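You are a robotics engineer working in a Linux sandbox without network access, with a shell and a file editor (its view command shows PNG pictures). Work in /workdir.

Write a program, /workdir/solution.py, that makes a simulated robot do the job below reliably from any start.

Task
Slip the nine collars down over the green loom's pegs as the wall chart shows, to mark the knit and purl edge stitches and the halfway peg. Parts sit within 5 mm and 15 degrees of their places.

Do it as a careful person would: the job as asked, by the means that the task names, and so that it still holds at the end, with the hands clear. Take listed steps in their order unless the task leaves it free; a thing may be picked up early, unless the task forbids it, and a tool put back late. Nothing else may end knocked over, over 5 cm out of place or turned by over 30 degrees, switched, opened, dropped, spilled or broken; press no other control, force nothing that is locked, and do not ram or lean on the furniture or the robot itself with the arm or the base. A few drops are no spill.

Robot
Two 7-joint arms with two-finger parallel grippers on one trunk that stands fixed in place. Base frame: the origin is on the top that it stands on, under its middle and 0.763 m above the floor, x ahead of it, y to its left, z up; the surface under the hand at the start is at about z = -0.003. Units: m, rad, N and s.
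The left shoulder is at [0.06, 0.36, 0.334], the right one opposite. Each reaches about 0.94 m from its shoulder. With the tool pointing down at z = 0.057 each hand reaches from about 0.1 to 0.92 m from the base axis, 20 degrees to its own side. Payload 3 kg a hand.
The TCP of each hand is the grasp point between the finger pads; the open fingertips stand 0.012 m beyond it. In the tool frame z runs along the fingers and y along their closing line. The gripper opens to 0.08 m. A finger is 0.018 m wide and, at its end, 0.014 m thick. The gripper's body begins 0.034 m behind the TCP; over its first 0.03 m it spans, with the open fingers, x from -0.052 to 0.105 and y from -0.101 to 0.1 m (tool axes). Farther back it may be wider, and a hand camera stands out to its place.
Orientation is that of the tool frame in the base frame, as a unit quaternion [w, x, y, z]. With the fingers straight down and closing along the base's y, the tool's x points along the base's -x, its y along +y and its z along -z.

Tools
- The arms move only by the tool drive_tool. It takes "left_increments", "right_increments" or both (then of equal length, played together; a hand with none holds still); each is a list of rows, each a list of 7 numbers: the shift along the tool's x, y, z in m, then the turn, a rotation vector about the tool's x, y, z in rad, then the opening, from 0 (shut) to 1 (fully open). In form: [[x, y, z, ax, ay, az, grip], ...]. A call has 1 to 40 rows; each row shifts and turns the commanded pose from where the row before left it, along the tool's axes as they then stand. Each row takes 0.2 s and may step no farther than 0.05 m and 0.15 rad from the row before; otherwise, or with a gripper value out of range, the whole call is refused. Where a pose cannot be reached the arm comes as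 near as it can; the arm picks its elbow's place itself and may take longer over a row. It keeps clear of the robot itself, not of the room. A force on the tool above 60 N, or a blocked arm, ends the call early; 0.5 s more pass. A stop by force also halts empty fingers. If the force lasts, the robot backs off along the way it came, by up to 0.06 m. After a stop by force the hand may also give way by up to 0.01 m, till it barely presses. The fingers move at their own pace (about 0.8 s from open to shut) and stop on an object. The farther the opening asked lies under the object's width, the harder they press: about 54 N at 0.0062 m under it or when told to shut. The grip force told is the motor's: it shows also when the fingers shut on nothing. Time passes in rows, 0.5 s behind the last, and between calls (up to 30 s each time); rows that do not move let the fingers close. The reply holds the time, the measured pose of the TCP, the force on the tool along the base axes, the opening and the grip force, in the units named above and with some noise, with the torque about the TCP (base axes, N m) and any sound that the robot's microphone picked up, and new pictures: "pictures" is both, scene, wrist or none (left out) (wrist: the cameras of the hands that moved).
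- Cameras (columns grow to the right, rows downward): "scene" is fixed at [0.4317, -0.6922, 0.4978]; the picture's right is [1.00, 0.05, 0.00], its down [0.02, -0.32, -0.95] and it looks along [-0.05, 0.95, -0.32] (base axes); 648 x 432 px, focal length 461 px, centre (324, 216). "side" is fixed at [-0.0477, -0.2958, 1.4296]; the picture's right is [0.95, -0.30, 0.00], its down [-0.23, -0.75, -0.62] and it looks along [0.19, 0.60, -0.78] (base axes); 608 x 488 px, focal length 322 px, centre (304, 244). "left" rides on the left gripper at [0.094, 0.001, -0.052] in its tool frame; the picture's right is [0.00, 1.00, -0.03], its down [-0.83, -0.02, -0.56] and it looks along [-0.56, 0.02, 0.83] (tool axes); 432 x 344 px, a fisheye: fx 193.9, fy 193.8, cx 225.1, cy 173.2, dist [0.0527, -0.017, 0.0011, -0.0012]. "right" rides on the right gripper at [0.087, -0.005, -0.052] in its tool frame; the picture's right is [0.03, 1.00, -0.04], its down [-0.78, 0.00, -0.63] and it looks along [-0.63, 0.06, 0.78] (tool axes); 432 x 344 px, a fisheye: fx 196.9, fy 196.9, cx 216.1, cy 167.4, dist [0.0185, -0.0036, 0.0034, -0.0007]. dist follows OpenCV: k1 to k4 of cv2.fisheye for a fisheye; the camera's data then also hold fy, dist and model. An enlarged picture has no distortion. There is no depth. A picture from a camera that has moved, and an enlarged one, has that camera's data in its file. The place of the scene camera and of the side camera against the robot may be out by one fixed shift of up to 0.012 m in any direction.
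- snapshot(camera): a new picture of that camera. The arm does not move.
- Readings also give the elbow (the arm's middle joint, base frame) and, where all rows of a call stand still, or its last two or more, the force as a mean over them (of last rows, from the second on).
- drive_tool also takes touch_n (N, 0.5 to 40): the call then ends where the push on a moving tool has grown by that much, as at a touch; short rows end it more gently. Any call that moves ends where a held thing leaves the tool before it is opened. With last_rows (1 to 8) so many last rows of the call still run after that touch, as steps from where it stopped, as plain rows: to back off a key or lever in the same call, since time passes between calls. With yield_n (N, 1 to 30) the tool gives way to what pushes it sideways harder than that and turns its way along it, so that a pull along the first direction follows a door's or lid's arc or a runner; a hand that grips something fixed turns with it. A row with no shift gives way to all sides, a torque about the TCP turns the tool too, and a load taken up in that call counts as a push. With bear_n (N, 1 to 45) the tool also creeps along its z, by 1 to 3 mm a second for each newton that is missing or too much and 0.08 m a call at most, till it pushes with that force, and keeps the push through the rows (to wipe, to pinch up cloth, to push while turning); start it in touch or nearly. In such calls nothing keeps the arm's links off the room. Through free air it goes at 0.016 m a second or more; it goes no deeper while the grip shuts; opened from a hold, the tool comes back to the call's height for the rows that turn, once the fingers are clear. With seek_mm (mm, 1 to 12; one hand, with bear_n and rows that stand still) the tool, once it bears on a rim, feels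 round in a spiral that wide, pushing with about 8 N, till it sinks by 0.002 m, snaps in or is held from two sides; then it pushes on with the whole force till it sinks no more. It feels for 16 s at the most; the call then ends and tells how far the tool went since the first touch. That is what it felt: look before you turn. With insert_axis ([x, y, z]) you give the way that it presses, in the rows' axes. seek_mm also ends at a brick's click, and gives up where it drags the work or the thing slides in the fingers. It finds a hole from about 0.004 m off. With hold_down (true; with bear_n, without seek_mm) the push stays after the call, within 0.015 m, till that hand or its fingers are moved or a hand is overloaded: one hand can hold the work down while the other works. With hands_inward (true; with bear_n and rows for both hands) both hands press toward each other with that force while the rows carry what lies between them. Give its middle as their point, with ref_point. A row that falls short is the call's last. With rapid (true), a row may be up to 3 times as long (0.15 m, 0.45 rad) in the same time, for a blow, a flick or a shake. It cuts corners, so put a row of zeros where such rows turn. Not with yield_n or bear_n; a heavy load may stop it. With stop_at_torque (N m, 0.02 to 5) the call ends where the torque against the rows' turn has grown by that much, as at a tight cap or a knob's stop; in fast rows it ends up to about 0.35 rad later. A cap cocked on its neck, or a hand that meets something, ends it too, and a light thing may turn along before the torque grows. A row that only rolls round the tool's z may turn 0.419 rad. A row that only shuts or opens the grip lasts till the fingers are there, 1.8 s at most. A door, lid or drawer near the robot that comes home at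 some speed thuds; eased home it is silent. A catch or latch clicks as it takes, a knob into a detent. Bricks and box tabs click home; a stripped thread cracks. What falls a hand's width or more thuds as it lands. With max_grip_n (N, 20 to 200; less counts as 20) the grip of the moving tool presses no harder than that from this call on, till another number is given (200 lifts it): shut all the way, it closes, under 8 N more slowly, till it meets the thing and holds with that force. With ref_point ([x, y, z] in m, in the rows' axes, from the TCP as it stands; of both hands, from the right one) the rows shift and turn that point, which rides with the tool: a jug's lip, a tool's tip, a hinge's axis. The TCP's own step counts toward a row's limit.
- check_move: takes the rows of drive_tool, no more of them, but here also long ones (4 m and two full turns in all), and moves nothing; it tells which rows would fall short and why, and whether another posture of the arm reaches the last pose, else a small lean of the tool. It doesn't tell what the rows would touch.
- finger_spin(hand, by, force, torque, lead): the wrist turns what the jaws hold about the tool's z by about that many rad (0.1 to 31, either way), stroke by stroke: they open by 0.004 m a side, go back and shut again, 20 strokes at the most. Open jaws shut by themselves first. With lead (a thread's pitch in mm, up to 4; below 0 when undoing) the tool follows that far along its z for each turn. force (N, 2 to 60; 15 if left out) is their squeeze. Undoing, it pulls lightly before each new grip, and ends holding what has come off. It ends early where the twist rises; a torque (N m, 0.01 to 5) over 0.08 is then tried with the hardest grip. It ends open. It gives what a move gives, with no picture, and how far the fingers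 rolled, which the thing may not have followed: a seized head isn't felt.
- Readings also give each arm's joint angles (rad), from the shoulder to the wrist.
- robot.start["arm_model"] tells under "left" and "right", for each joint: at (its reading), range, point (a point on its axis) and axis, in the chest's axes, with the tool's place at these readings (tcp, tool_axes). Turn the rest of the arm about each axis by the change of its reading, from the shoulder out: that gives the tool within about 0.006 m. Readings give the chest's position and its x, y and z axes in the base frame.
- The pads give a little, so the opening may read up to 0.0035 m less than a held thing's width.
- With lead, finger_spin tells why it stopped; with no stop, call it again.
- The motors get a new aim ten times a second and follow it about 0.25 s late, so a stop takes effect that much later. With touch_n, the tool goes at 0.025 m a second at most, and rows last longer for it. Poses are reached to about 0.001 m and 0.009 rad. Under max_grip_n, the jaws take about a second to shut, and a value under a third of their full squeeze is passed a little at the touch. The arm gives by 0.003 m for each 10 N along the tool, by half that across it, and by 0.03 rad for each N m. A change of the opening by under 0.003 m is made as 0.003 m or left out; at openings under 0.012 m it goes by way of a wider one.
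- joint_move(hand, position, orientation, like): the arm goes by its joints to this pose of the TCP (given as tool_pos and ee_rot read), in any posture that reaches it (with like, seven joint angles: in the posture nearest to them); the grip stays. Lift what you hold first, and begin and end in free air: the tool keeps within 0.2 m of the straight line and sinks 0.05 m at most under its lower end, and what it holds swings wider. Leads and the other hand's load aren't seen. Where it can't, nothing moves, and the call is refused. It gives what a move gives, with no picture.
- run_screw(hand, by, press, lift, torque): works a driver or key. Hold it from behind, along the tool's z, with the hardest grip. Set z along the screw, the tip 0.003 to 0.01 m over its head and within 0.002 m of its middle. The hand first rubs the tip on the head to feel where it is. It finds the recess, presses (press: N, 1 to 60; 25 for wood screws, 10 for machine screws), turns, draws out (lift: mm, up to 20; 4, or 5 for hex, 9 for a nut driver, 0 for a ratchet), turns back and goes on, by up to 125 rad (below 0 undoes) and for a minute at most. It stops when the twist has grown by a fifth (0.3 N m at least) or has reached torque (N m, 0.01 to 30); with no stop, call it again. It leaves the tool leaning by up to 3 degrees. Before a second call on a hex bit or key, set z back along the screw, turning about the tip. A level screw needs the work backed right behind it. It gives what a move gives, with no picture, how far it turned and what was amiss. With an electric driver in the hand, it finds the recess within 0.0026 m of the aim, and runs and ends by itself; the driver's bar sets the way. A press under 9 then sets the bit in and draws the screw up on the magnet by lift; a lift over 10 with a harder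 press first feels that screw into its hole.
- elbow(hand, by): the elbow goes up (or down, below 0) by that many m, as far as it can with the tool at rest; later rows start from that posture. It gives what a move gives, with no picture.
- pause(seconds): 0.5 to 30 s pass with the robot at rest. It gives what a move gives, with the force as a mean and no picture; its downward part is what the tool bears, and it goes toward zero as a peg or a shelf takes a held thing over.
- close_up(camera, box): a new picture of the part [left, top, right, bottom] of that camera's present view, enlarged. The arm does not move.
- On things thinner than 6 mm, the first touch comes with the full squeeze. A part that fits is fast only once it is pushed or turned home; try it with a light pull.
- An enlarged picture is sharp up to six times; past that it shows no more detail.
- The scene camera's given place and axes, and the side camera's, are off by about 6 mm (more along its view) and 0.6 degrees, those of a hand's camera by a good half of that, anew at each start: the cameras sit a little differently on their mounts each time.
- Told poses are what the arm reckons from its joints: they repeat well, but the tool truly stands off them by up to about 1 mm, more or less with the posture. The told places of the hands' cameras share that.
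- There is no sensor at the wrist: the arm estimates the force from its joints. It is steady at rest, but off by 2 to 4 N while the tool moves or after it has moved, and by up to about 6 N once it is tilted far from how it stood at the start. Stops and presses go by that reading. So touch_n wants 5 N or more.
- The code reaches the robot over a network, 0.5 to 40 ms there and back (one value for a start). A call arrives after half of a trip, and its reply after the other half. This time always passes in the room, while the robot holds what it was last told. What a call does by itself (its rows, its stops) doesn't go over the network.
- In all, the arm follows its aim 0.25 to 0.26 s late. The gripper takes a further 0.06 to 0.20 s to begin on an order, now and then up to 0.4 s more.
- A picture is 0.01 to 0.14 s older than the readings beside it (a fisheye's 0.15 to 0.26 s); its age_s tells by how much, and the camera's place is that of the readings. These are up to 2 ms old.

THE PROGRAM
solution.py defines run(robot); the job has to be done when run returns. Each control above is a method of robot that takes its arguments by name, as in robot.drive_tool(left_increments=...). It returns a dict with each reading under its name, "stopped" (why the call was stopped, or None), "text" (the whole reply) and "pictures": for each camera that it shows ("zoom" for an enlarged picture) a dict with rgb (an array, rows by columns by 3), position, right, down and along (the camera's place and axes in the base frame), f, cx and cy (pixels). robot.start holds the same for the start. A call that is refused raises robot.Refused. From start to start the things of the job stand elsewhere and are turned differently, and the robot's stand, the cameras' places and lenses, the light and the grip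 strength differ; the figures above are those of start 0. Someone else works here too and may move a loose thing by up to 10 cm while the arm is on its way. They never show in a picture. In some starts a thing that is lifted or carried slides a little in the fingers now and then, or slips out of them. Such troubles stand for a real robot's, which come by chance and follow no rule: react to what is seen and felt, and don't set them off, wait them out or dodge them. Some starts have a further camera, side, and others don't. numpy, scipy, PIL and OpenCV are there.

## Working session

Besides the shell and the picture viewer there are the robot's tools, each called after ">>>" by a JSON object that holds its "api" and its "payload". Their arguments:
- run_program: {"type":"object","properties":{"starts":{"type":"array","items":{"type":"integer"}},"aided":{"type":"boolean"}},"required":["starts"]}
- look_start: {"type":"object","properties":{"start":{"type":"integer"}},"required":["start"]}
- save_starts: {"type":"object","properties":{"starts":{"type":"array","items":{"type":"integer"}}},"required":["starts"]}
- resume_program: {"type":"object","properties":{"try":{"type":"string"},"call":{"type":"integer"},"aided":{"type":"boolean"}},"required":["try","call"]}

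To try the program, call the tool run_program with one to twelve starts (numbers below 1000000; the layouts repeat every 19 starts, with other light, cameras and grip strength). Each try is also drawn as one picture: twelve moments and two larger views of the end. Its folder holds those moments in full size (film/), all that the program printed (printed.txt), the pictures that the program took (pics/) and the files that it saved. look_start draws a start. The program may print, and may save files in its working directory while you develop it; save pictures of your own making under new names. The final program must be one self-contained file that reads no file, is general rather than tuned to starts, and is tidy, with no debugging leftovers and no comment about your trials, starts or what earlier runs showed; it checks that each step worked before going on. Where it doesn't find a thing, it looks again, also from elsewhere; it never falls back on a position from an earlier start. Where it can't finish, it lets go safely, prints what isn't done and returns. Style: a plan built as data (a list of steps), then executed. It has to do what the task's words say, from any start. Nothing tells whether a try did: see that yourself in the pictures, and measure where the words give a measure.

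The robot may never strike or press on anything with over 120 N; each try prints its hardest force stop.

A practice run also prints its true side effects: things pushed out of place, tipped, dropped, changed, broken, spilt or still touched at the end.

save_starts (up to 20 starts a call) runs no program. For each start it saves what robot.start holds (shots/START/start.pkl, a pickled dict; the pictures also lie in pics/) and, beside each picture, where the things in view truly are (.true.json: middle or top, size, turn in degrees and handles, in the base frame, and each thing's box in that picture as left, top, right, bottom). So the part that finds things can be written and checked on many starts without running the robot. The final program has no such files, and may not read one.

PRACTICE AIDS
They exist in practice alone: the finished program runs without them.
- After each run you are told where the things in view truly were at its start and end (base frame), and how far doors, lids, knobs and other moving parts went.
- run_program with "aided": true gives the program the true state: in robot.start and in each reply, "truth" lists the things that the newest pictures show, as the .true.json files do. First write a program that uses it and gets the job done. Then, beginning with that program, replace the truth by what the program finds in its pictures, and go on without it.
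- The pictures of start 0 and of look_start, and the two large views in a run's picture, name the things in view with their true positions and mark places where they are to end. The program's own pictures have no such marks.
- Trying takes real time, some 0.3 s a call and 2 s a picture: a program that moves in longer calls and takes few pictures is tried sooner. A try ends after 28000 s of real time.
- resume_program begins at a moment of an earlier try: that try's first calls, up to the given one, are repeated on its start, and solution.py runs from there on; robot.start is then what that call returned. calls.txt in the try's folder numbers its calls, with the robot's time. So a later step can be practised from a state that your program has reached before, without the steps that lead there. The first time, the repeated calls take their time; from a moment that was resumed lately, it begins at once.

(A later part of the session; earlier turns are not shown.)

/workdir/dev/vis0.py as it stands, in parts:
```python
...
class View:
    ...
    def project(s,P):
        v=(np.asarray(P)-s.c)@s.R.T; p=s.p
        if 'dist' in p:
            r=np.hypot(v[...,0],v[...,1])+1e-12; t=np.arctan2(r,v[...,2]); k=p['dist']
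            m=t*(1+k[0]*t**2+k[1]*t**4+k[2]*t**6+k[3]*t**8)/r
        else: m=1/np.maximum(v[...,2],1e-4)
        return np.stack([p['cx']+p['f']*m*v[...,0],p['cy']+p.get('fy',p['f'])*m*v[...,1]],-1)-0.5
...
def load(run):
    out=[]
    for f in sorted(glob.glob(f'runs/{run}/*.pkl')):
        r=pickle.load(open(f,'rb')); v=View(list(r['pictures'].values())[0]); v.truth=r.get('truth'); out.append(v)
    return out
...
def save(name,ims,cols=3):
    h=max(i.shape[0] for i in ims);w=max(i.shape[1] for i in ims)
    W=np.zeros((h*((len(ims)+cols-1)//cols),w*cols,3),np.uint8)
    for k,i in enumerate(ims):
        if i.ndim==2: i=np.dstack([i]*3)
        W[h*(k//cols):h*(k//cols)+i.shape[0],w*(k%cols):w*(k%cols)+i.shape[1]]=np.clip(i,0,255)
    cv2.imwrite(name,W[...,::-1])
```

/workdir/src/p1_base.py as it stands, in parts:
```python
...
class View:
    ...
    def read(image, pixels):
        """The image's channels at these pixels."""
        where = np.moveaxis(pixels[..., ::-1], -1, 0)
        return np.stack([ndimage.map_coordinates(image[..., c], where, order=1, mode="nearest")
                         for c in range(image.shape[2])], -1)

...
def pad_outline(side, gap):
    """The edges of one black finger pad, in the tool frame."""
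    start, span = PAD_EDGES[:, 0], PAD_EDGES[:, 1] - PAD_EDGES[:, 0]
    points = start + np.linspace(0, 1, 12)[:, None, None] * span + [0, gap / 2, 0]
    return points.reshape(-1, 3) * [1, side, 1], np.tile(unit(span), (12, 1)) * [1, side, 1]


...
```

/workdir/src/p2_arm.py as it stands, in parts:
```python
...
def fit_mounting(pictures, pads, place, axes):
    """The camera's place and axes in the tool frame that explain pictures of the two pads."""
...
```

>>> {"api": "run_program", "payload": {"starts": [1,2,3,4,5,6,10,12,13,14], "aided": true}}

```text
start 1: the program ran to its end; ended at 52 s after 53 calls; force stops 0; side effects: none; picture: runs/008_start1/film.png
truly, at the start (base frame, m): serpentine knitting loom middle [0.416, 0.113, 0.012], turned -93.0 degrees; purl peg collar middle [0.285, -0.005, 0.011], turned 156.0 degrees; purl peg collar middle [0.277, -0.04, 0.011], turned -93.0 degrees; spot key middle [0.546, -0.231, 0.008], slid to -0.0 (shut 0.0, open 0.001); lamp key middle [0.558, -0.213, 0.008], slid to -0.0 (shut 0.0, open 0.001); lamp remote middle [0.56, -0.208, 0.001], turned -122.0 degrees; bead jar lid middle [0.735, -0.178, 0.084], turned -100.0 degrees; leftover yarn middle [0.63, -0.354, 0.013]; bead jar middle [0.735, -0.178, 0.042], turned -100.0 degrees; pattern sheet middle [0.672, 0.271, -0.005], its own corners [[0.589, 0.369, -0.005], [0.608, 0.16, -0.005], [0.755, 0.173, -0.005], [0.737, 0.382, -0.005]], 100% lying open; ring stitch marker middle [0.333, -0.246, -0.004], turned -15.0 degrees; winder spindle middle [0.701, -0.524, 0.075], turned to 0.0 degrees (shut 0.0, open 360.0); crochet hook middle [0.584, 0.027, -0.002], turned -88.0 degrees; knitted swatch middle [0.342, -0.368, 0.0], its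 own corners [[0.237, -0.275, 0.0], [0.242, -0.461, 0.001], [0.44, -0.456, 0.0], [0.434, -0.269, 0.0]], 100% lying open; pencil middle [0.703, 0.117, -0.001], turned -17.0 degrees; crochet hook middle [0.638, 0.034, -0.001], turned -71.0 degrees
truly, at the end (base frame, m): serpentine knitting loom middle [0.416, 0.113, 0.012], turned -93.0 degrees; knit peg collar middle [0.225, 0.066, -0.001], turned -135.0 degrees; halfway peg collar middle [0.269, 0.054, 0.011], turned -154.0 degrees; coil stitch marker middle [0.359, 0.033, 0.007], turned -93.0 degrees; pattern sheet middle [0.672, 0.271, -0.005], its own corners [[0.589, 0.369, -0.005], [0.608, 0.16, -0.005], [0.755, 0.173, -0.005], [0.737, 0.382, -0.005]], 100% lying open; loom hook middle [0.312, 0.449, 0.001], turned -2.0 degrees; crochet hook middle [0.584, 0.027, -0.002], turned -88.0 degrees; yarn needle middle [0.261, 0.521, -0.003], turned 37.0 degrees; crochet hook middle [0.638, 0.034, -0.001], turned -71.0 degrees; count key middle [0.239, 0.594, 0.012], slid to -0.0 (shut 0.0, open 0.001); row counter middle [0.251, 0.591, 0.003], turned -69.0 degrees; pencil middle [0.703, 0.117, -0.001], turned -17.0 degrees; collar stand middle [0.263, -0.018, 0.006], turned -83.0 degrees; hook pot middle [0.736, 0.038, 0.04], turned -96.0 degrees; notions box lid middle [0.287, 0.754, 0.027], turned to -0.0 degrees (shut 0.0, open 115.0); notions box middle [0.288, 0.754, 0.01], turned -89.0 degrees
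truly, parts that move: spot key slides from 0 (shut) to 1 (open) mm: -0 at the start, -0 to -0 on the way, -0 at the end; lamp key slides from 0 (shut) to 1 (open) mm: -0 at the start, -0 to -0 on the way, -0 at the end; winder spindle turns from 0 (shut) to 360 (open) degrees: 0 at the start, 0 to 0 on the way, 0 at the end; winder crank turns from 0 (shut) to 360 (open) degrees: 0 at the start, 0 to 0 on the way, 0 at the end; count key slides from 0 (shut) to 1 (open) mm: -0 at the start, -0 to -0 on the way, -0 at the end; notions box lid turns from 0 (shut) to 115 (open) degrees: -0 at the start, -0 to -0 on the way, -0 at the end

start 2: the program ran to its end; ended at 52 s after 53 calls; force stops 0; side effects: none; picture: runs/008_start2/film.png
truly, at the start (base frame, m): serpentine knitting loom middle [0.354, 0.109, 0.015], turned -84.0 degrees; knit peg collar middle [0.204, 0.004, 0.014], turned 2.0 degrees; purl peg collar middle [0.208, 0.046, 0.014], turned 47.0 degrees; knit peg collar middle [0.25, -0.011, 0.014], turned 67.0 degrees; purl peg collar middle [0.224, -0.115, 0.014], turned 119.0 degrees; knit peg collar middle [0.232, -0.089, 0.014], turned -10.0 degrees; purl peg collar middle [0.202, -0.028, 0.014], turned 152.0 degrees; knit peg collar middle [0.254, -0.069, 0.014], turned -102.0 degrees; purl peg collar middle [0.223, -0.052, 0.014], turned -163.0 degrees; halfway peg collar middle [0.254, -0.044, 0.014], turned 111.0 degrees; leftover yarn middle [0.657, -0.312, 0.016]; bead jar lid middle [0.77, -0.143, 0.086], turned -54.0 degrees; spot key middle [0.511, -0.204, 0.01], slid to -0.0 (shut 0.0, open 0.001); lamp key middle [0.516, -0.183, 0.01], slid to -0.0 (shut 0.0, open 0.001); lamp remote middle [0.516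, -0.178, 0.003], turned -103.0 degrees; bead jar middle [0.77, -0.143, 0.044], turned -54.0 degrees
truly, at the end (base frame, m): serpentine knitting loom middle [0.354, 0.109, 0.015], turned -84.0 degrees; purl peg collar middle [0.208, 0.046, 0.014], turned 47.0 degrees; knit peg collar middle [0.25, -0.011, 0.014], turned 67.0 degrees; coil stitch marker middle [0.308, 0.016, 0.01], turned -84.0 degrees; pattern sheet middle [0.627, 0.309, -0.003], its own corners [[0.535, 0.4, -0.003], [0.572, 0.193, -0.003], [0.718, 0.219, -0.003], [0.681, 0.426, -0.003]], 100% lying open; yarn needle middle [0.227, 0.503, -0.001], turned 12.0 degrees; loom hook middle [0.225, 0.45, 0.003], turned -24.0 degrees; pencil middle [0.652, 0.144, 0.001], turned 15.0 degrees; collar stand middle [0.236, -0.029, 0.009], turned -83.0 degrees; crochet hook middle [0.589, 0.018, 0.0], turned -79.0 degrees; row counter middle [0.186, 0.623, 0.005], turned -58.0 degrees; crochet hook middle [0.625, 0.009, 0.001], turned -88.0 degrees; hook pot middle [0.696, 0.08, 0.041], turned -86.0 degrees; notions box lid middle [0.199, 0.756, 0.027], turned to -0.0 degrees (shut 0.0, open 115.0)
truly, parts that move: spot key slides from 0 (shut) to 1 (open) mm: -0 at the start, -0 to -0 on the way, -0 at the end; lamp key slides from 0 (shut) to 1 (open) mm: -0 at the start, -0 to -0 on the way, -0 at the end; yarn scale tare button slides from 0 (shut) to 2 (open) mm: -0 at the start, -0 to -0 on the way, -0 at the end; winder spindle turns from 0 (shut) to 360 (open) degrees: 0 at the start, 0 to 0 on the way, 0 at the end; notions box lid turns from 0 (shut) to 115 (open) degrees: -0 at the start, -0 to -0 on the way, -0 at the end; count key slides from 0 (shut) to 1 (open) mm: -0 at the start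, -0 to -0 on the way, -0 at the end

start 3: the program ran to its end; ended at 54 s after 53 calls; force stops 0; side effects: none; picture: runs/008_start3/film.png
truly, at the start (base frame, m): serpentine knitting loom middle [0.376, 0.052, 0.014], turned -87.0 degrees; bead jar lid middle [0.716, -0.247, 0.086], turned -111.0 degrees; bead jar middle [0.716, -0.247, 0.044], turned -111.0 degrees; leftover yarn middle [0.645, -0.415, 0.016]; lamp key middle [0.499, -0.239, 0.01], slid to -0.0 (shut 0.0, open 0.001); spot key middle [0.482, -0.253, 0.01], slid to -0.0 (shut 0.0, open 0.001); lamp remote middle [0.502, -0.235, 0.003], turned -141.0 degrees; pencil middle [0.642, 0.059, 0.001], turned -6.0 degrees; pattern sheet middle [0.644, 0.221, -0.003], its own corners [[0.559, 0.317, -0.003], [0.582, 0.108, -0.003], [0.729, 0.124, -0.003], [0.706, 0.333, -0.003]], 100% lying open; hook pot middle [0.697, -0.017, 0.043], turned -90.0 degrees; crochet hook middle [0.574, -0.049, 0.0], turned -107.0 degrees; winder spindle middle [0.689, -0.573, 0.077], turned to 0.0 degrees (shut 0.0, open 360.0); crochet hook middle [0.637, -0.116, 0.001], turned -83.0 degrees; notions dish middle [0.747, -0.139, 0.013], turned -87.0 degrees; knitted swatch middle [0.327, -0.424, 0.002], its own corners [[0.22, -0.334, 0.002], [0.229, -0.52, 0.003], [0.426, -0.511, 0.002], [0.417, -0.325, 0.002]], 100% lying open; yarn cake middle [0.546, -0.614, 0.024], turned 147.0 degrees
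truly, at the end (base frame, m): serpentine knitting loom middle [0.376, 0.052, 0.014], turned -87.0 degrees; knit peg collar middle [0.191, -0.016, 0.001], turned 96.0 degrees; knit peg collar middle [0.218, -0.028, 0.012], turned -123.0 degrees; coil stitch marker middle [0.328, -0.031, 0.009], turned -87.0 degrees; yarn needle middle [0.271, 0.445, -0.001], turned 7.0 degrees; pattern sheet middle [0.644, 0.221, -0.003], its own corners [[0.559, 0.317, -0.003], [0.582, 0.108, -0.003], [0.729, 0.124, -0.003], [0.706, 0.333, -0.003]], 100% lying open; count key middle [0.217, 0.537, 0.015], slid to -0.0 (shut 0.0, open 0.001); pencil middle [0.642, 0.059, 0.001], turned -6.0 degrees; loom hook middle [0.275, 0.395, 0.002], turned 18.0 degrees; row counter middle [0.231, 0.537, 0.006], turned -54.0 degrees; crochet hook middle [0.574, -0.049, 0.0], turned -107.0 degrees; collar stand middle [0.232, -0.075, 0.008], turned -92.0 degrees; notions box lid middle [0.249, 0.696, 0.029], turned to -0.0 degrees (shut 0.0, open 115.0); hook pot middle [0.697, -0.017, 0.043], turned -90.0 degrees; notions box middle [0.25, 0.696, 0.012], turned -88.0 degrees; crochet hook middle [0.637, -0.116, 0.001], turned -83.0 degrees
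truly, parts that move: lamp key slides from 0 (shut) to 1 (open) mm: -0 at the start, -0 to -0 on the way, -0 at the end; spot key slides from 0 (shut) to 1 (open) mm: -0 at the start, -0 to -0 on the way, -0 at the end; winder spindle turns from 0 (shut) to 360 (open) degrees: 0 at the start, 0 to 0 on the way, 0 at the end; notions box lid turns from 0 (shut) to 115 (open) degrees: -0 at the start, -0 to -0 on the way, -0 at the end; count key slides from 0 (shut) to 1 (open) mm: -0 at the start, -0 to -0 on the way, -0 at the end

start 4: the program ran to its end; ended at 54 s after 53 calls; force stops 0; side effects: none; picture: runs/008_start4/film.png
truly, at the start (base frame, m): serpentine knitting loom middle [0.313, 0.097, 0.013], turned -88.0 degrees; bead jar lid middle [0.673, -0.17, 0.084], turned -92.0 degrees; pattern sheet middle [0.599, 0.279, -0.005], its own corners [[0.514, 0.375, -0.005], [0.537, 0.166, -0.005], [0.684, 0.182, -0.005], [0.661, 0.391, -0.005]], 100% lying open; bead jar middle [0.673, -0.17, 0.041], turned -92.0 degrees; lamp key middle [0.511, -0.208, 0.007], slid to -0.0 (shut 0.0, open 0.001); lamp remote middle [0.514, -0.204, 0.001], turned -137.0 degrees; spot key middle [0.495, -0.223, 0.007], slid to -0.0 (shut 0.0, open 0.001); pencil middle [0.622, 0.132, -0.001], turned -1.0 degrees; crochet hook middle [0.596, -0.053, -0.001], turned -78.0 degrees; notions dish middle [0.682, -0.068, 0.011], turned -88.0 degrees; crochet hook middle [0.541, -0.01, -0.002], turned -83.0 degrees; hook pot middle [0.678, 0.042, 0.042], turned -88.0 degrees; leftover yarn middle [0.576, -0.348, 0.013]; ring stitch marker middle [0.266, -0.242, -0.004], turned -73.0 degrees; coil stitch marker middle [0.26, 0.006, 0.007], turned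 -88.0 degrees; winder spindle middle [0.645, -0.515, 0.075], turned to 0.0 degrees (shut 0.0, open 360.0)
truly, at the end (base frame, m): serpentine knitting loom middle [0.313, 0.097, 0.013], turned -88.0 degrees; purl peg collar middle [0.169, 0.003, 0.011], turned 9.0 degrees; knit peg collar middle [0.204, -0.01, 0.011], turned 161.0 degrees; purl peg collar middle [0.198, 0.038, 0.011], turned -100.0 degrees; coil stitch marker middle [0.26, 0.006, 0.007], turned -88.0 degrees; loom hook middle [0.22, 0.444, 0.0], turned 29.0 degrees; pattern sheet middle [0.599, 0.279, -0.005], its own corners [[0.514, 0.375, -0.005], [0.537, 0.166, -0.005], [0.684, 0.182, -0.005], [0.661, 0.391, -0.005]], 100% lying open; row counter middle [0.254, 0.605, 0.003], turned -129.0 degrees; collar stand middle [0.189, -0.028, 0.006], turned -84.0 degrees; pencil middle [0.622, 0.132, -0.001], turned -1.0 degrees; yarn needle middle [0.189, 0.5, -0.003], turned -14.0 degrees; crochet hook middle [0.541, -0.01, -0.002], turned -83.0 degrees; hook pot middle [0.678, 0.042, 0.042], turned -88.0 degrees; crochet hook middle [0.596, -0.053, -0.001], turned -78.0 degrees; notions box lid middle [0.202, 0.753, 0.027], turned to -0.0 degrees (shut 0.0, open 115.0)
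truly, parts that move: lamp key slides from 0 (shut) to 1 (open) mm: -0 at the start, -0 to -0 on the way, -0 at the end; spot key slides from 0 (shut) to 1 (open) mm: -0 at the start, -0 to -0 on the way, -0 at the end; winder spindle turns from 0 (shut) to 360 (open) degrees: 0 at the start, 0 to 0 on the way, 0 at the end; winder crank turns from 0 (shut) to 360 (open) degrees: 0 at the start, 0 to 0 on the way, 0 at the end; notions box lid turns from 0 (shut) to 115 (open) degrees: -0 at the start, -0 to -0 on the way, -0 at the end; count key slides from 0 (shut) to 1 (open) mm: -0 at the start, -0 to -0 on the way, -0 at the end

start 5: the program ran to its end; ended at 54 s after 53 calls; force stops 0; side effects: none; picture: runs/008_start5/film.png
truly, at the start (base frame, m): serpentine knitting loom middle [0.35, 0.056, 0.016], turned -89.0 degrees; bead jar lid middle [0.673, -0.23, 0.089], turned -133.0 degrees; bead jar middle [0.673, -0.23, 0.046], turned -133.0 degrees; pencil middle [0.633, 0.071, 0.004], turned -2.0 degrees; leftover yarn middle [0.626, -0.4, 0.018]; lamp key middle [0.518, -0.22, 0.012], slid to -0.0 (shut 0.0, open 0.001); pattern sheet middle [0.63, 0.23, 0.0], its own corners [[0.547, 0.328, 0.0], [0.566, 0.119, 0.0], [0.714, 0.133, 0.0], [0.694, 0.342, 0.0]], 100% lying open; spot key middle [0.499, -0.231, 0.012], slid to -0.0 (shut 0.0, open 0.001); lamp remote middle [0.522, -0.216, 0.006], turned -148.0 degrees; hook pot middle [0.715, -0.009, 0.046], turned -90.0 degrees; crochet hook middle [0.557, -0.053, 0.003], turned -87.0 degrees; notions dish middle [0.682, -0.126, 0.015], turned -82.0 degrees; crochet hook middle [0.604, -0.069, 0.004], turned -93.0 degrees; winder spindle middle [0.665, -0.564, 0.08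], turned to 0.0 degrees (shut 0.0, open 360.0); coil stitch marker middle [0.3, -0.026, 0.011], turned -89.0 degrees; yarn cake middle [0.521, -0.603, 0.028], turned 146.0 degrees
truly, at the end (base frame, m): serpentine knitting loom middle [0.35, 0.056, 0.016], turned -89.0 degrees; knit peg collar middle [0.228, -0.074, 0.015], turned 58.0 degrees; purl peg collar middle [0.211, -0.049, 0.015], turned -34.0 degrees; knit peg collar middle [0.245, -0.057, 0.015], turned -64.0 degrees; purl peg collar middle [0.269, -0.109, 0.015], turned 21.0 degrees; knit peg collar middle [0.186, 0.022, 0.003], turned -50.0 degrees; purl peg collar middle [0.211, -0.016, 0.015], turned -32.0 degrees; knit peg collar middle [0.242, -0.014, 0.015], turned -34.0 degrees; halfway peg collar middle [0.26, -0.086, 0.015], turned 73.0 degrees; row counter middle [0.307, 0.539, 0.008], turned -148.0 degrees; yarn needle middle [0.299, 0.442, 0.002], turned -46.0 degrees; pattern sheet middle [0.63, 0.23, 0.0], its own corners [[0.547, 0.328, 0.0], [0.566, 0.119, 0.0], [0.714, 0.133, 0.0], [0.694, 0.342, 0.0]], 100% lying open; loom hook middle [0.25, 0.418, 0.005], turned -28.0 degrees; pencil middle [0.633, 0.071, 0.004], turned -2.0 degrees; crochet hook middle [0.557, -0.053, 0.003], turned -87.0 degrees; collar stand middle [0.234, -0.075, 0.01], turned -76.0 degrees
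truly, parts that move: lamp key slides from 0 (shut) to 1 (open) mm: -0 at the start, -0 to -0 on the way, -0 at the end; spot key slides from 0 (shut) to 1 (open) mm: -0 at the start, -0 to -0 on the way, -0 at the end; winder spindle turns from 0 (shut) to 360 (open) degrees: 0 at the start, 0 to 0 on the way, 0 at the end; winder crank turns from 0 (shut) to 360 (open) degrees: 0 at the start, 0 to 0 on the way, 0 at the end; notions box lid turns from 0 (shut) to 115 (open) degrees: -0 at the start, -0 to -0 on the way, -0 at the end; count key slides from 0 (shut) to 1 (open) mm: -0 at the start, -0 to -0 on the way, -0 at the end

start 6: the program ran to its end; ended at 54 s after 53 calls; force stops 0; side effects: none; picture: runs/008_start6/film.png
truly, at the start (base frame, m): serpentine knitting loom middle [0.328, 0.224, 0.013], turned -86.0 degrees; purl peg collar middle [0.191, 0.143, 0.012], turned -95.0 degrees; crochet hook middle [0.5, 0.109, 0.0], turned -88.0 degrees; bead jar lid middle [0.655, -0.05, 0.086], turned -53.0 degrees; crochet hook middle [0.571, 0.092, 0.001], turned -90.0 degrees; lamp remote middle [0.501, -0.05, 0.003], turned -149.0 degrees; pattern sheet middle [0.564, 0.413, -0.003], its own corners [[0.475, 0.505, -0.003], [0.508, 0.297, -0.002], [0.654, 0.321, -0.003], [0.621, 0.528, -0.003]], 100% lying open; bead jar middle [0.655, -0.05, 0.044], turned -53.0 degrees; hook pot middle [0.66, 0.195, 0.046], turned -87.0 degrees; notions dish middle [0.665, 0.07, 0.014], turned -85.0 degrees; pencil middle [0.561, 0.27, 0.001], turned -9.0 degrees; loom hook middle [0.188, 0.56, 0.003], turned 27.0 degrees; yarn needle middle [0.191, 0.605, -0.001], turned -12.0 degrees; ring stitch marker middle [0.265, -0.12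, -0.002], turned 19.0 degrees; leftover yarn middle [0.606, -0.214, 0.017]; collar stand middle [0.173, 0.098, 0.008], turned -81.0 degrees
truly, at the end (base frame, m): serpentine knitting loom middle [0.328, 0.224, 0.013], turned -86.0 degrees; coil stitch marker middle [0.284, 0.142, 0.009], turned -86.0 degrees; pencil middle [0.561, 0.27, 0.001], turned -9.0 degrees; pattern sheet middle [0.564, 0.413, -0.003], its own corners [[0.475, 0.505, -0.003], [0.508, 0.297, -0.002], [0.654, 0.321, -0.003], [0.621, 0.528, -0.003]], 100% lying open; crochet hook middle [0.5, 0.109, 0.0], turned -88.0 degrees; loom hook middle [0.188, 0.56, 0.003], turned 27.0 degrees; collar stand middle [0.173, 0.098, 0.008], turned -81.0 degrees; yarn needle middle [0.191, 0.605, -0.001], turned -12.0 degrees; crochet hook middle [0.571, 0.092, 0.001], turned -90.0 degrees; hook pot middle [0.66, 0.195, 0.046], turned -87.0 degrees; row counter middle [0.156, 0.653, 0.005], turned -106.0 degrees; count key middle [0.148, 0.663, 0.015], slid to -0.0 (shut 0.0, open 0.001)
truly, parts that move: winder crank turns from 0 (shut) to 360 (open) degrees: 0 at the start, 0 to 0 on the way, 0 at the end; winder spindle turns from 0 (shut) to 360 (open) degrees: 0 at the start, 0 to 0 on the way, 0 at the end; lamp key slides from 0 (shut) to 1 (open) mm: -0 at the start, -0 to -0 on the way, -0 at the end; spot key slides from 0 (shut) to 1 (open) mm: -0 at the start, -0 to -0 on the way, -0 at the end; yarn scale tare button slides from 0 (shut) to 2 (open) mm: -0 at the start, -0 to -0 on the way, -0 at the end; count key slides from 0 (shut) to 1 (open) mm: -0 at the start, -0 to -0 on the way, -0 at the end

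start 10: the program ran to its end; ended at 52 s after 53 calls; force stops 0; side effects: none; picture: runs/008_start10/film.png
truly, at the start (base frame, m): serpentine knitting loom middle [0.364, 0.027, 0.014], turned -79.0 degrees; knit peg collar middle [0.247, -0.023, 0.013], turned 172.0 degrees; purl peg collar middle [0.247, -0.058, 0.013], turned 85.0 degrees; knit peg collar middle [0.275, -0.054, 0.013], turned 94.0 degrees; purl peg collar middle [0.217, -0.175, 0.0], turned 119.0 degrees; knit peg collar middle [0.253, -0.138, 0.013], turned 146.0 degrees; purl peg collar middle [0.279, -0.123, 0.013], turned 5.0 degrees; knit peg collar middle [0.254, -0.089, 0.013], turned -27.0 degrees; purl peg collar middle [0.262, -0.168, 0.013], turned -39.0 degrees; halfway peg collar middle [0.284, -0.153, 0.013], turned 8.0 degrees; ring stitch marker middle [0.357, -0.317, -0.004], turned -35.0 degrees; ring stitch marker middle [0.33, -0.311, -0.004], turned -28.0 degrees; knitted swatch middle [0.402, -0.44, 0.0], its own corners [[0.282, -0.368, 0.0], [0.322, -0.55, 0.001], [0.515, -0.509, 0.0], [0.475, -0.326, 0.0]], 100% lying open; coil stitch marker middle [0.292, -0.279, -0.004], turned -110.0 degrees; ring stitch marker middle [0.286, -0.344, -0.004], turned -93.0 degrees; oval stitch marker middle [0.279, -0.282, -0.004], turned -81.0 degrees
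truly, at the end (base frame, m): serpentine knitting loom middle [0.364, 0.027, 0.014], turned -79.0 degrees; knit peg collar middle [0.247, -0.023, 0.013], turned 172.0 degrees; purl peg collar middle [0.247, -0.058, 0.013], turned 85.0 degrees; knit peg collar middle [0.275, -0.054, 0.013], turned 94.0 degrees; purl peg collar middle [0.217, -0.175, 0.0], turned 119.0 degrees; knit peg collar middle [0.253, -0.138, 0.013], turned 146.0 degrees; purl peg collar middle [0.279, -0.123, 0.013], turned 5.0 degrees; knit peg collar middle [0.254, -0.089, 0.013], turned -27.0 degrees; purl peg collar middle [0.262, -0.168, 0.013], turned -39.0 degrees; halfway peg collar middle [0.284, -0.153, 0.013], turned 8.0 degrees; coil stitch marker middle [0.324, -0.073, 0.008], turned -79.0 degrees; crochet hook middle [0.555, -0.005, -0.002], turned -61.0 degrees; pencil middle [0.616, 0.105, -0.001], turned 21.0 degrees; loom hook middle [0.215, 0.351, 0.001], turned 43.0 degrees; pattern sheet middle [0.61, 0.249, -0.004], its own corners [[0.511, 0.33, -0.004], [0.567, 0.128, -0.004], [0.71, 0.167, -0.004], [0.653, 0.37, -0.004]], 100% lying open; row counter middle [0.214, 0.513, 0.003], turned -39.0 degrees
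truly, parts that move: lamp key slides from 0 (shut) to 1 (open) mm: -0 at the start, -0 to -0 on the way, -0 at the end; yarn scale tare button slides from 0 (shut) to 2 (open) mm: -0 at the start, -0 to -0 on the way, -0 at the end; count key slides from 0 (shut) to 1 (open) mm: -0 at the start, -0 to -0 on the way, -0 at the end; spot key slides from 0 (shut) to 1 (open) mm: -0 at the start, -0 to -0 on the way, -0 at the end

start 12: the program ran to its end; ended at 54 s after 53 calls; force stops 0; side effects: none; picture: runs/008_start12/film.png
truly, at the start (base frame, m): serpentine knitting loom middle [0.351, 0.044, 0.016], turned -93.0 degrees; bead jar lid middle [0.692, -0.275, 0.088], turned -54.0 degrees; bead jar middle [0.692, -0.275, 0.046], turned -54.0 degrees; pattern sheet middle [0.651, 0.2, -0.001], its own corners [[0.575, 0.303, -0.001], [0.579, 0.093, -0.001], [0.727, 0.097, -0.001], [0.723, 0.307, -0.001]], 100% lying open; lamp key middle [0.446, -0.307, 0.012], slid to -0.0 (shut 0.0, open 0.001); leftover yarn middle [0.622, -0.433, 0.018]; spot key middle [0.444, -0.329, 0.012], slid to -0.0 (shut 0.0, open 0.001); lamp remote middle [0.446, -0.302, 0.005], turned -96.0 degrees; notions dish middle [0.725, -0.158, 0.015], turned -139.0 degrees; crochet hook middle [0.568, -0.106, 0.002], turned -97.0 degrees; crochet hook middle [0.603, -0.096, 0.003], turned -97.0 degrees; pencil middle [0.661, 0.048, 0.003], turned -3.0 degrees; hook pot middle [0.684, -0.027, 0.047], turned -95.0 degrees; winder spindle middle [0.629, -0.595, 0.079], turned to 0.0 degrees (shut 0.0, open 360.0)
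truly, at the end (base frame, m): serpentine knitting loom middle [0.351, 0.044, 0.016], turned -93.0 degrees; purl peg collar middle [0.197, 0.018, 0.015], turned -137.0 degrees; purl peg collar middle [0.246, -0.036, 0.015], turned -135.0 degrees; purl peg collar middle [0.235, -0.008, 0.015], turned 171.0 degrees; coil stitch marker middle [0.293, -0.038, 0.011], turned -93.0 degrees; row counter middle [0.325, 0.549, 0.008], turned -128.0 degrees; yarn needle middle [0.327, 0.449, 0.001], turned 14.0 degrees; loom hook middle [0.297, 0.407, 0.005], turned -21.0 degrees; collar stand middle [0.222, -0.057, 0.01], turned -87.0 degrees; pattern sheet middle [0.651, 0.2, -0.001], its own corners [[0.575, 0.303, -0.001], [0.579, 0.093, -0.001], [0.727, 0.097, -0.001], [0.723, 0.307, -0.001]], 100% lying open; pencil middle [0.661, 0.048, 0.003], turned -3.0 degrees; notions box lid middle [0.298, 0.707, 0.03], turned to -0.0 degrees (shut 0.0, open 115.0); crochet hook middle [0.568, -0.106, 0.002], turned -97.0 degrees; notions box middle [0.298, 0.707, 0.014], turned -93.0 degrees; hook pot middle [0.684, -0.027, 0.047], turned -95.0 degrees; crochet hook middle [0.603, -0.096, 0.003], turned -97.0 degrees
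truly, parts that move: lamp key slides from 0 (shut) to 1 (open) mm: -0 at the start, -0 to -0 on the way, -0 at the end; spot key slides from 0 (shut) to 1 (open) mm: -0 at the start, -0 to -0 on the way, -0 at the end; winder spindle turns from 0 (shut) to 360 (open) degrees: 0 at the start, 0 to 0 on the way, 0 at the end; yarn scale tare button slides from 0 (shut) to 2 (open) mm: -0 at the start, -0 to -0 on the way, -0 at the end; winder crank turns from 0 (shut) to 360 (open) degrees: 0 at the start, 0 to 0 on the way, 0 at the end; notions box lid turns from 0 (shut) to 115 (open) degrees: -0 at the start, -0 to -0 on the way, -0 at the end; count key slides from 0 (shut) to 1 (open) mm: -0 at the start, -0 to -0 on the way, -0 at the end

start 13: the program ran to its end; ended at 54 s after 53 calls; force stops 0; side effects: none; picture: runs/008_start13/film.png
truly, at the start (base frame, m): serpentine knitting loom middle [0.394, 0.033, 0.012], turned -97.0 degrees; bead jar lid middle [0.683, -0.318, 0.083], turned -137.0 degrees; bead jar middle [0.683, -0.318, 0.041], turned -137.0 degrees; notions dish middle [0.744, -0.219, 0.01], turned -74.0 degrees; lamp key middle [0.492, -0.28, 0.007], slid to -0.0 (shut 0.0, open 0.001); lamp remote middle [0.495, -0.276, 0.0], turned -139.0 degrees; spot key middle [0.475, -0.294, 0.007], slid to -0.0 (shut 0.0, open 0.001); crochet hook middle [0.637, -0.149, -0.002], turned -101.0 degrees; leftover yarn middle [0.646, -0.469, 0.013]; pattern sheet middle [0.707, 0.165, -0.006], its own corners [[0.639, 0.274, -0.006], [0.627, 0.064, -0.006], [0.774, 0.055, -0.006], [0.787, 0.265, -0.006]], 100% lying open; pencil middle [0.688, 0.012, -0.002], turned -1.0 degrees; crochet hook middle [0.59, -0.114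, -0.003], turned -101.0 degrees; hook pot middle [0.743, -0.058, 0.043], turned -94.0 degrees; coil stitch marker middle [0.33, -0.044, 0.006], turned -97.0 degrees; winder spindle middle [0.62, -0.626, 0.074], turned to 0.0 degrees (shut 0.0, open 360.0); loom hook middle [0.353, 0.397, 0.0], turned -25.0 degrees
truly, at the end (base frame, m): serpentine knitting loom middle [0.394, 0.033, 0.012], turned -97.0 degrees; knit peg collar middle [0.236, 0.013, 0.01], turned 81.0 degrees; purl peg collar middle [0.276, -0.025, 0.01], turned -48.0 degrees; knit peg collar middle [0.241, -0.037, 0.01], turned -169.0 degrees; purl peg collar middle [0.261, -0.052, 0.01], turned 55.0 degrees; coil stitch marker middle [0.33, -0.044, 0.006], turned -97.0 degrees; row counter middle [0.417, 0.504, 0.002], turned -58.0 degrees; yarn needle middle [0.326, 0.461, -0.004], turned -31.0 degrees; loom hook middle [0.353, 0.397, 0.0], turned -25.0 degrees; pattern sheet middle [0.707, 0.165, -0.006], its own corners [[0.639, 0.274, -0.006], [0.627, 0.064, -0.006], [0.774, 0.055, -0.006], [0.787, 0.265, -0.006]], 100% lying open; notions box lid middle [0.395, 0.699, 0.025], turned to -0.0 degrees (shut 0.0, open 115.0); pencil middle [0.688, 0.012, -0.002], turned -1.0 degrees; collar stand middle [0.243, -0.066, 0.006], turned -97.0 degrees; crochet hook middle [0.59, -0.114, -0.003], turned -101.0 degrees; notions box middle [0.396, 0.699, 0.008], turned -97.0 degrees; hook pot middle [0.743, -0.058, 0.043], turned -94.0 degrees
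truly, parts that move: lamp key slides from 0 (shut) to 1 (open) mm: -0 at the start, -0 to -0 on the way, -0 at the end; spot key slides from 0 (shut) to 1 (open) mm: -0 at the start, -0 to -0 on the way, -0 at the end; winder spindle turns from 0 (shut) to 360 (open) degrees: 0 at the start, 0 to 0 on the way, 0 at the end; winder crank turns from 0 (shut) to 360 (open) degrees: 0 at the start, 0 to 0 on the way, 0 at the end; count key slides from 0 (shut) to 1 (open) mm: -0 at the start, -0 to -0 on the way, -0 at the end; notions box lid turns from 0 (shut) to 115 (open) degrees: -0 at the start, -0 to -0 on the way, -0 at the end

start 14: the program ran to its end; ended at 54 s after 53 calls; force stops 0; side effects: none; picture: runs/008_start14/film.png
truly, at the start (base frame, m): serpentine knitting loom middle [0.434, 0.25, 0.015], turned -103.0 degrees; knit peg collar middle [0.231, 0.163, 0.002], turned 83.0 degrees; purl peg collar middle [0.297, 0.121, 0.013], turned -53.0 degrees; knit peg collar middle [0.31, 0.177, 0.013], turned -31.0 degrees; purl peg collar middle [0.321, 0.219, 0.013], turned 22.0 degrees; knit peg collar middle [0.269, 0.125, 0.013], turned -136.0 degrees; purl peg collar middle [0.23, 0.087, 0.002], turned 8.0 degrees; knit peg collar middle [0.282, 0.219, 0.013], turned 171.0 degrees; purl peg collar middle [0.249, 0.233, 0.002], turned 128.0 degrees; halfway peg collar middle [0.276, 0.19, 0.013], turned -180.0 degrees; bead jar lid middle [0.695, -0.136, 0.088], turned -105.0 degrees; crochet hook middle [0.656, 0.066, 0.003], turned -107.0 degrees; hook pot middle [0.75, 0.115, 0.048], turned -97.0 degrees; crochet hook middle [0.617, 0.079, 0.002], turned -99.0 degrees; notions dish middle [0.726, -0.009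, 0.014], turned -129.0 degrees; bead jar middle [0.695, -0.136, 0.045], turned -105.0 degrees
truly, at the end (base frame, m): serpentine knitting loom middle [0.434, 0.25, 0.015], turned -103.0 degrees; knit peg collar middle [0.31, 0.177, 0.013], turned -31.0 degrees; purl peg collar middle [0.321, 0.219, 0.013], turned 22.0 degrees; knit peg collar middle [0.282, 0.219, 0.013], turned 171.0 degrees; purl peg collar middle [0.249, 0.233, 0.002], turned 128.0 degrees; halfway peg collar middle [0.276, 0.19, 0.013], turned -180.0 degrees; coil stitch marker middle [0.367, 0.185, 0.01], turned -103.0 degrees; pencil middle [0.714, 0.213, 0.002], turned -3.0 degrees; collar stand middle [0.291, 0.187, 0.009], turned -100.0 degrees; crochet hook middle [0.617, 0.079, 0.002], turned -99.0 degrees; pattern sheet middle [0.758, 0.348, -0.001], its own corners [[0.702, 0.463, -0.001], [0.668, 0.256, -0.001], [0.814, 0.232, -0.001], [0.848, 0.439, -0.001]], 100% lying open; crochet hook middle [0.656, 0.066, 0.003], turned -107.0 degrees; loom hook middle [0.441, 0.601, 0.004], turned -18.0 degrees; hook pot middle [0.75, 0.115, 0.048], turned -97.0 degrees; row counter middle [0.52, 0.724, 0.007], turned -124.0 degrees; notions dish middle [0.726, -0.009, 0.014], turned -129.0 degrees
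truly, parts that move: winder spindle turns from 0 (shut) to 360 (open) degrees: 0 at the start, 0 to 0 on the way, 0 at the end; count key slides from 0 (shut) to 1 (open) mm: -0 at the start, -0 to -0 on the way, -0 at the end; spot key slides from 0 (shut) to 1 (open) mm: -0 at the start, -0 to -0 on the way, -0 at the end; lamp key slides from 0 (shut) to 1 (open) mm: -0 at the start, -0 to -0 on the way, -0 at the end; winder crank turns from 0 (shut) to 360 (open) degrees: 0 at the start, 0 to 0 on the way, 0 at the end; yarn scale tare button slides from 0 (shut) to 2 (open) mm: -0 at the start, -0 to -0 on the way, -0 at the end
```

```bash
cd /workdir; cat > dev/lib.py <<'E'
import glob,pickle,sys,time
for _f in sorted(glob.glob('/workdir/src/p*.py')): exec(compile(open(_f).read(),_f,'exec'))
from vis0 import save
np.set_printoptions(precision=2,suppress=True,linewidth=170)
def datas():
    out={}
    for f in sorted(glob.glob('/workdir/runs/*/data.pkl')): out[int(f.split('start')[1].split('/')[0])]=f
    for s in sorted(out): yield s,pickle.load(open(out[s],'rb'))
def views(D,k): return [View(*a) for a in D[k]]
def draw(v,pts,im=None,col=(255,0,0)):
    im=v.rgb.copy() if im is None else im
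    for u in np.rint(v.project(pts)).astype(int):
        if 0<=u[0]<im.shape[1] and 0<=u[1]<im.shape[0]: im[u[1],u[0]]=col
    return im
E
cat > dev/t1.py <<'E'
from lib import *
ims=[];ov=[]
for s,D in datas():
    ims.append(cv2.resize(views(D,'chart')[1].rgb[::-1,::-1],(300,300),interpolation=cv2.INTER_AREA))
    o=[]
    for h in('left','right'):
        p,a=D['told'+h]; P,A,m=fit_mounting([v.picture for v in views(D,'pad'+h)],[pad_outline(sd,.0799) for sd in(1,-1)],p,a)
        o+=[(P-p)*1e3,round(m,2)]
    print(s,*o,[t['tilt'] for t in D['truth'] if 'peg collar' in t['name'] and t['tilt']], [t['centre'][2] for t in D['truth'] if 'coil' in t['name']])
print([c['text'] for c in D['check']])
save('v/a.png',ims,6)
E
python3 dev/t1.py
```

```text
1 [-7.68 -0.11  2.62] 1.0 [ 0.75  2.46 -0.76] 0.96 [] []
2 [ 3.35  1.3  -6.53] 0.98 [ 1.87 -0.31 -3.26] 0.88 [] []
3 [ 2.74 -1.04 -6.39] 0.99 [ 0.8   1.29 -3.82] 0.98 [] []
4 [-0.67  2.24  1.47] 0.9 [-4.12  2.87  4.69] 0.91 [] []
5 [-6.87 -0.25  3.09] 0.95 [ 1.3   1.7  -5.11] 0.86 [] []
6 [1.92 1.09 0.55] 0.95 [-2.81 -1.75 -0.65] 0.93 [] []
8 [-0.96  2.94  0.87] 0.99 [ 1.58 -0.78 -3.54] 0.99 [] []
9 [ 1.16  0.62 -6.56] 0.93 [-4.9  -3.33 -2.15] 0.92 [90] []
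10 [ 0.51 -0.4   1.82] 0.98 [-2.12 -3.02 -4.06] 0.96 [] []
12 [-1.09  4.51 -4.42] 0.94 [-0.86 -0.21 -3.28] 0.98 [] []
13 [-0.62 -1.03  1.19] 0.98 [ 0.61 -0.33  2.69] 0.99 [] []
14 [-0.45  2.94  1.85] 0.96 [-8.19  0.91  5.9 ] 0.97 [] []
['right hand would fall short: row 1 (row 1: the arm is stretched; short by 0.01 m and 0.0 rad; no clear posture reaches the last pose from here; it does with the tool turned by [0.506, 0.122, 0.0] rad about the base axes)', 'right hand would fall short: row 1 (row 1: the arm is stretched; short by 0.9 m and 0.0 rad; no clear posture reaches the last pose from here)']
```

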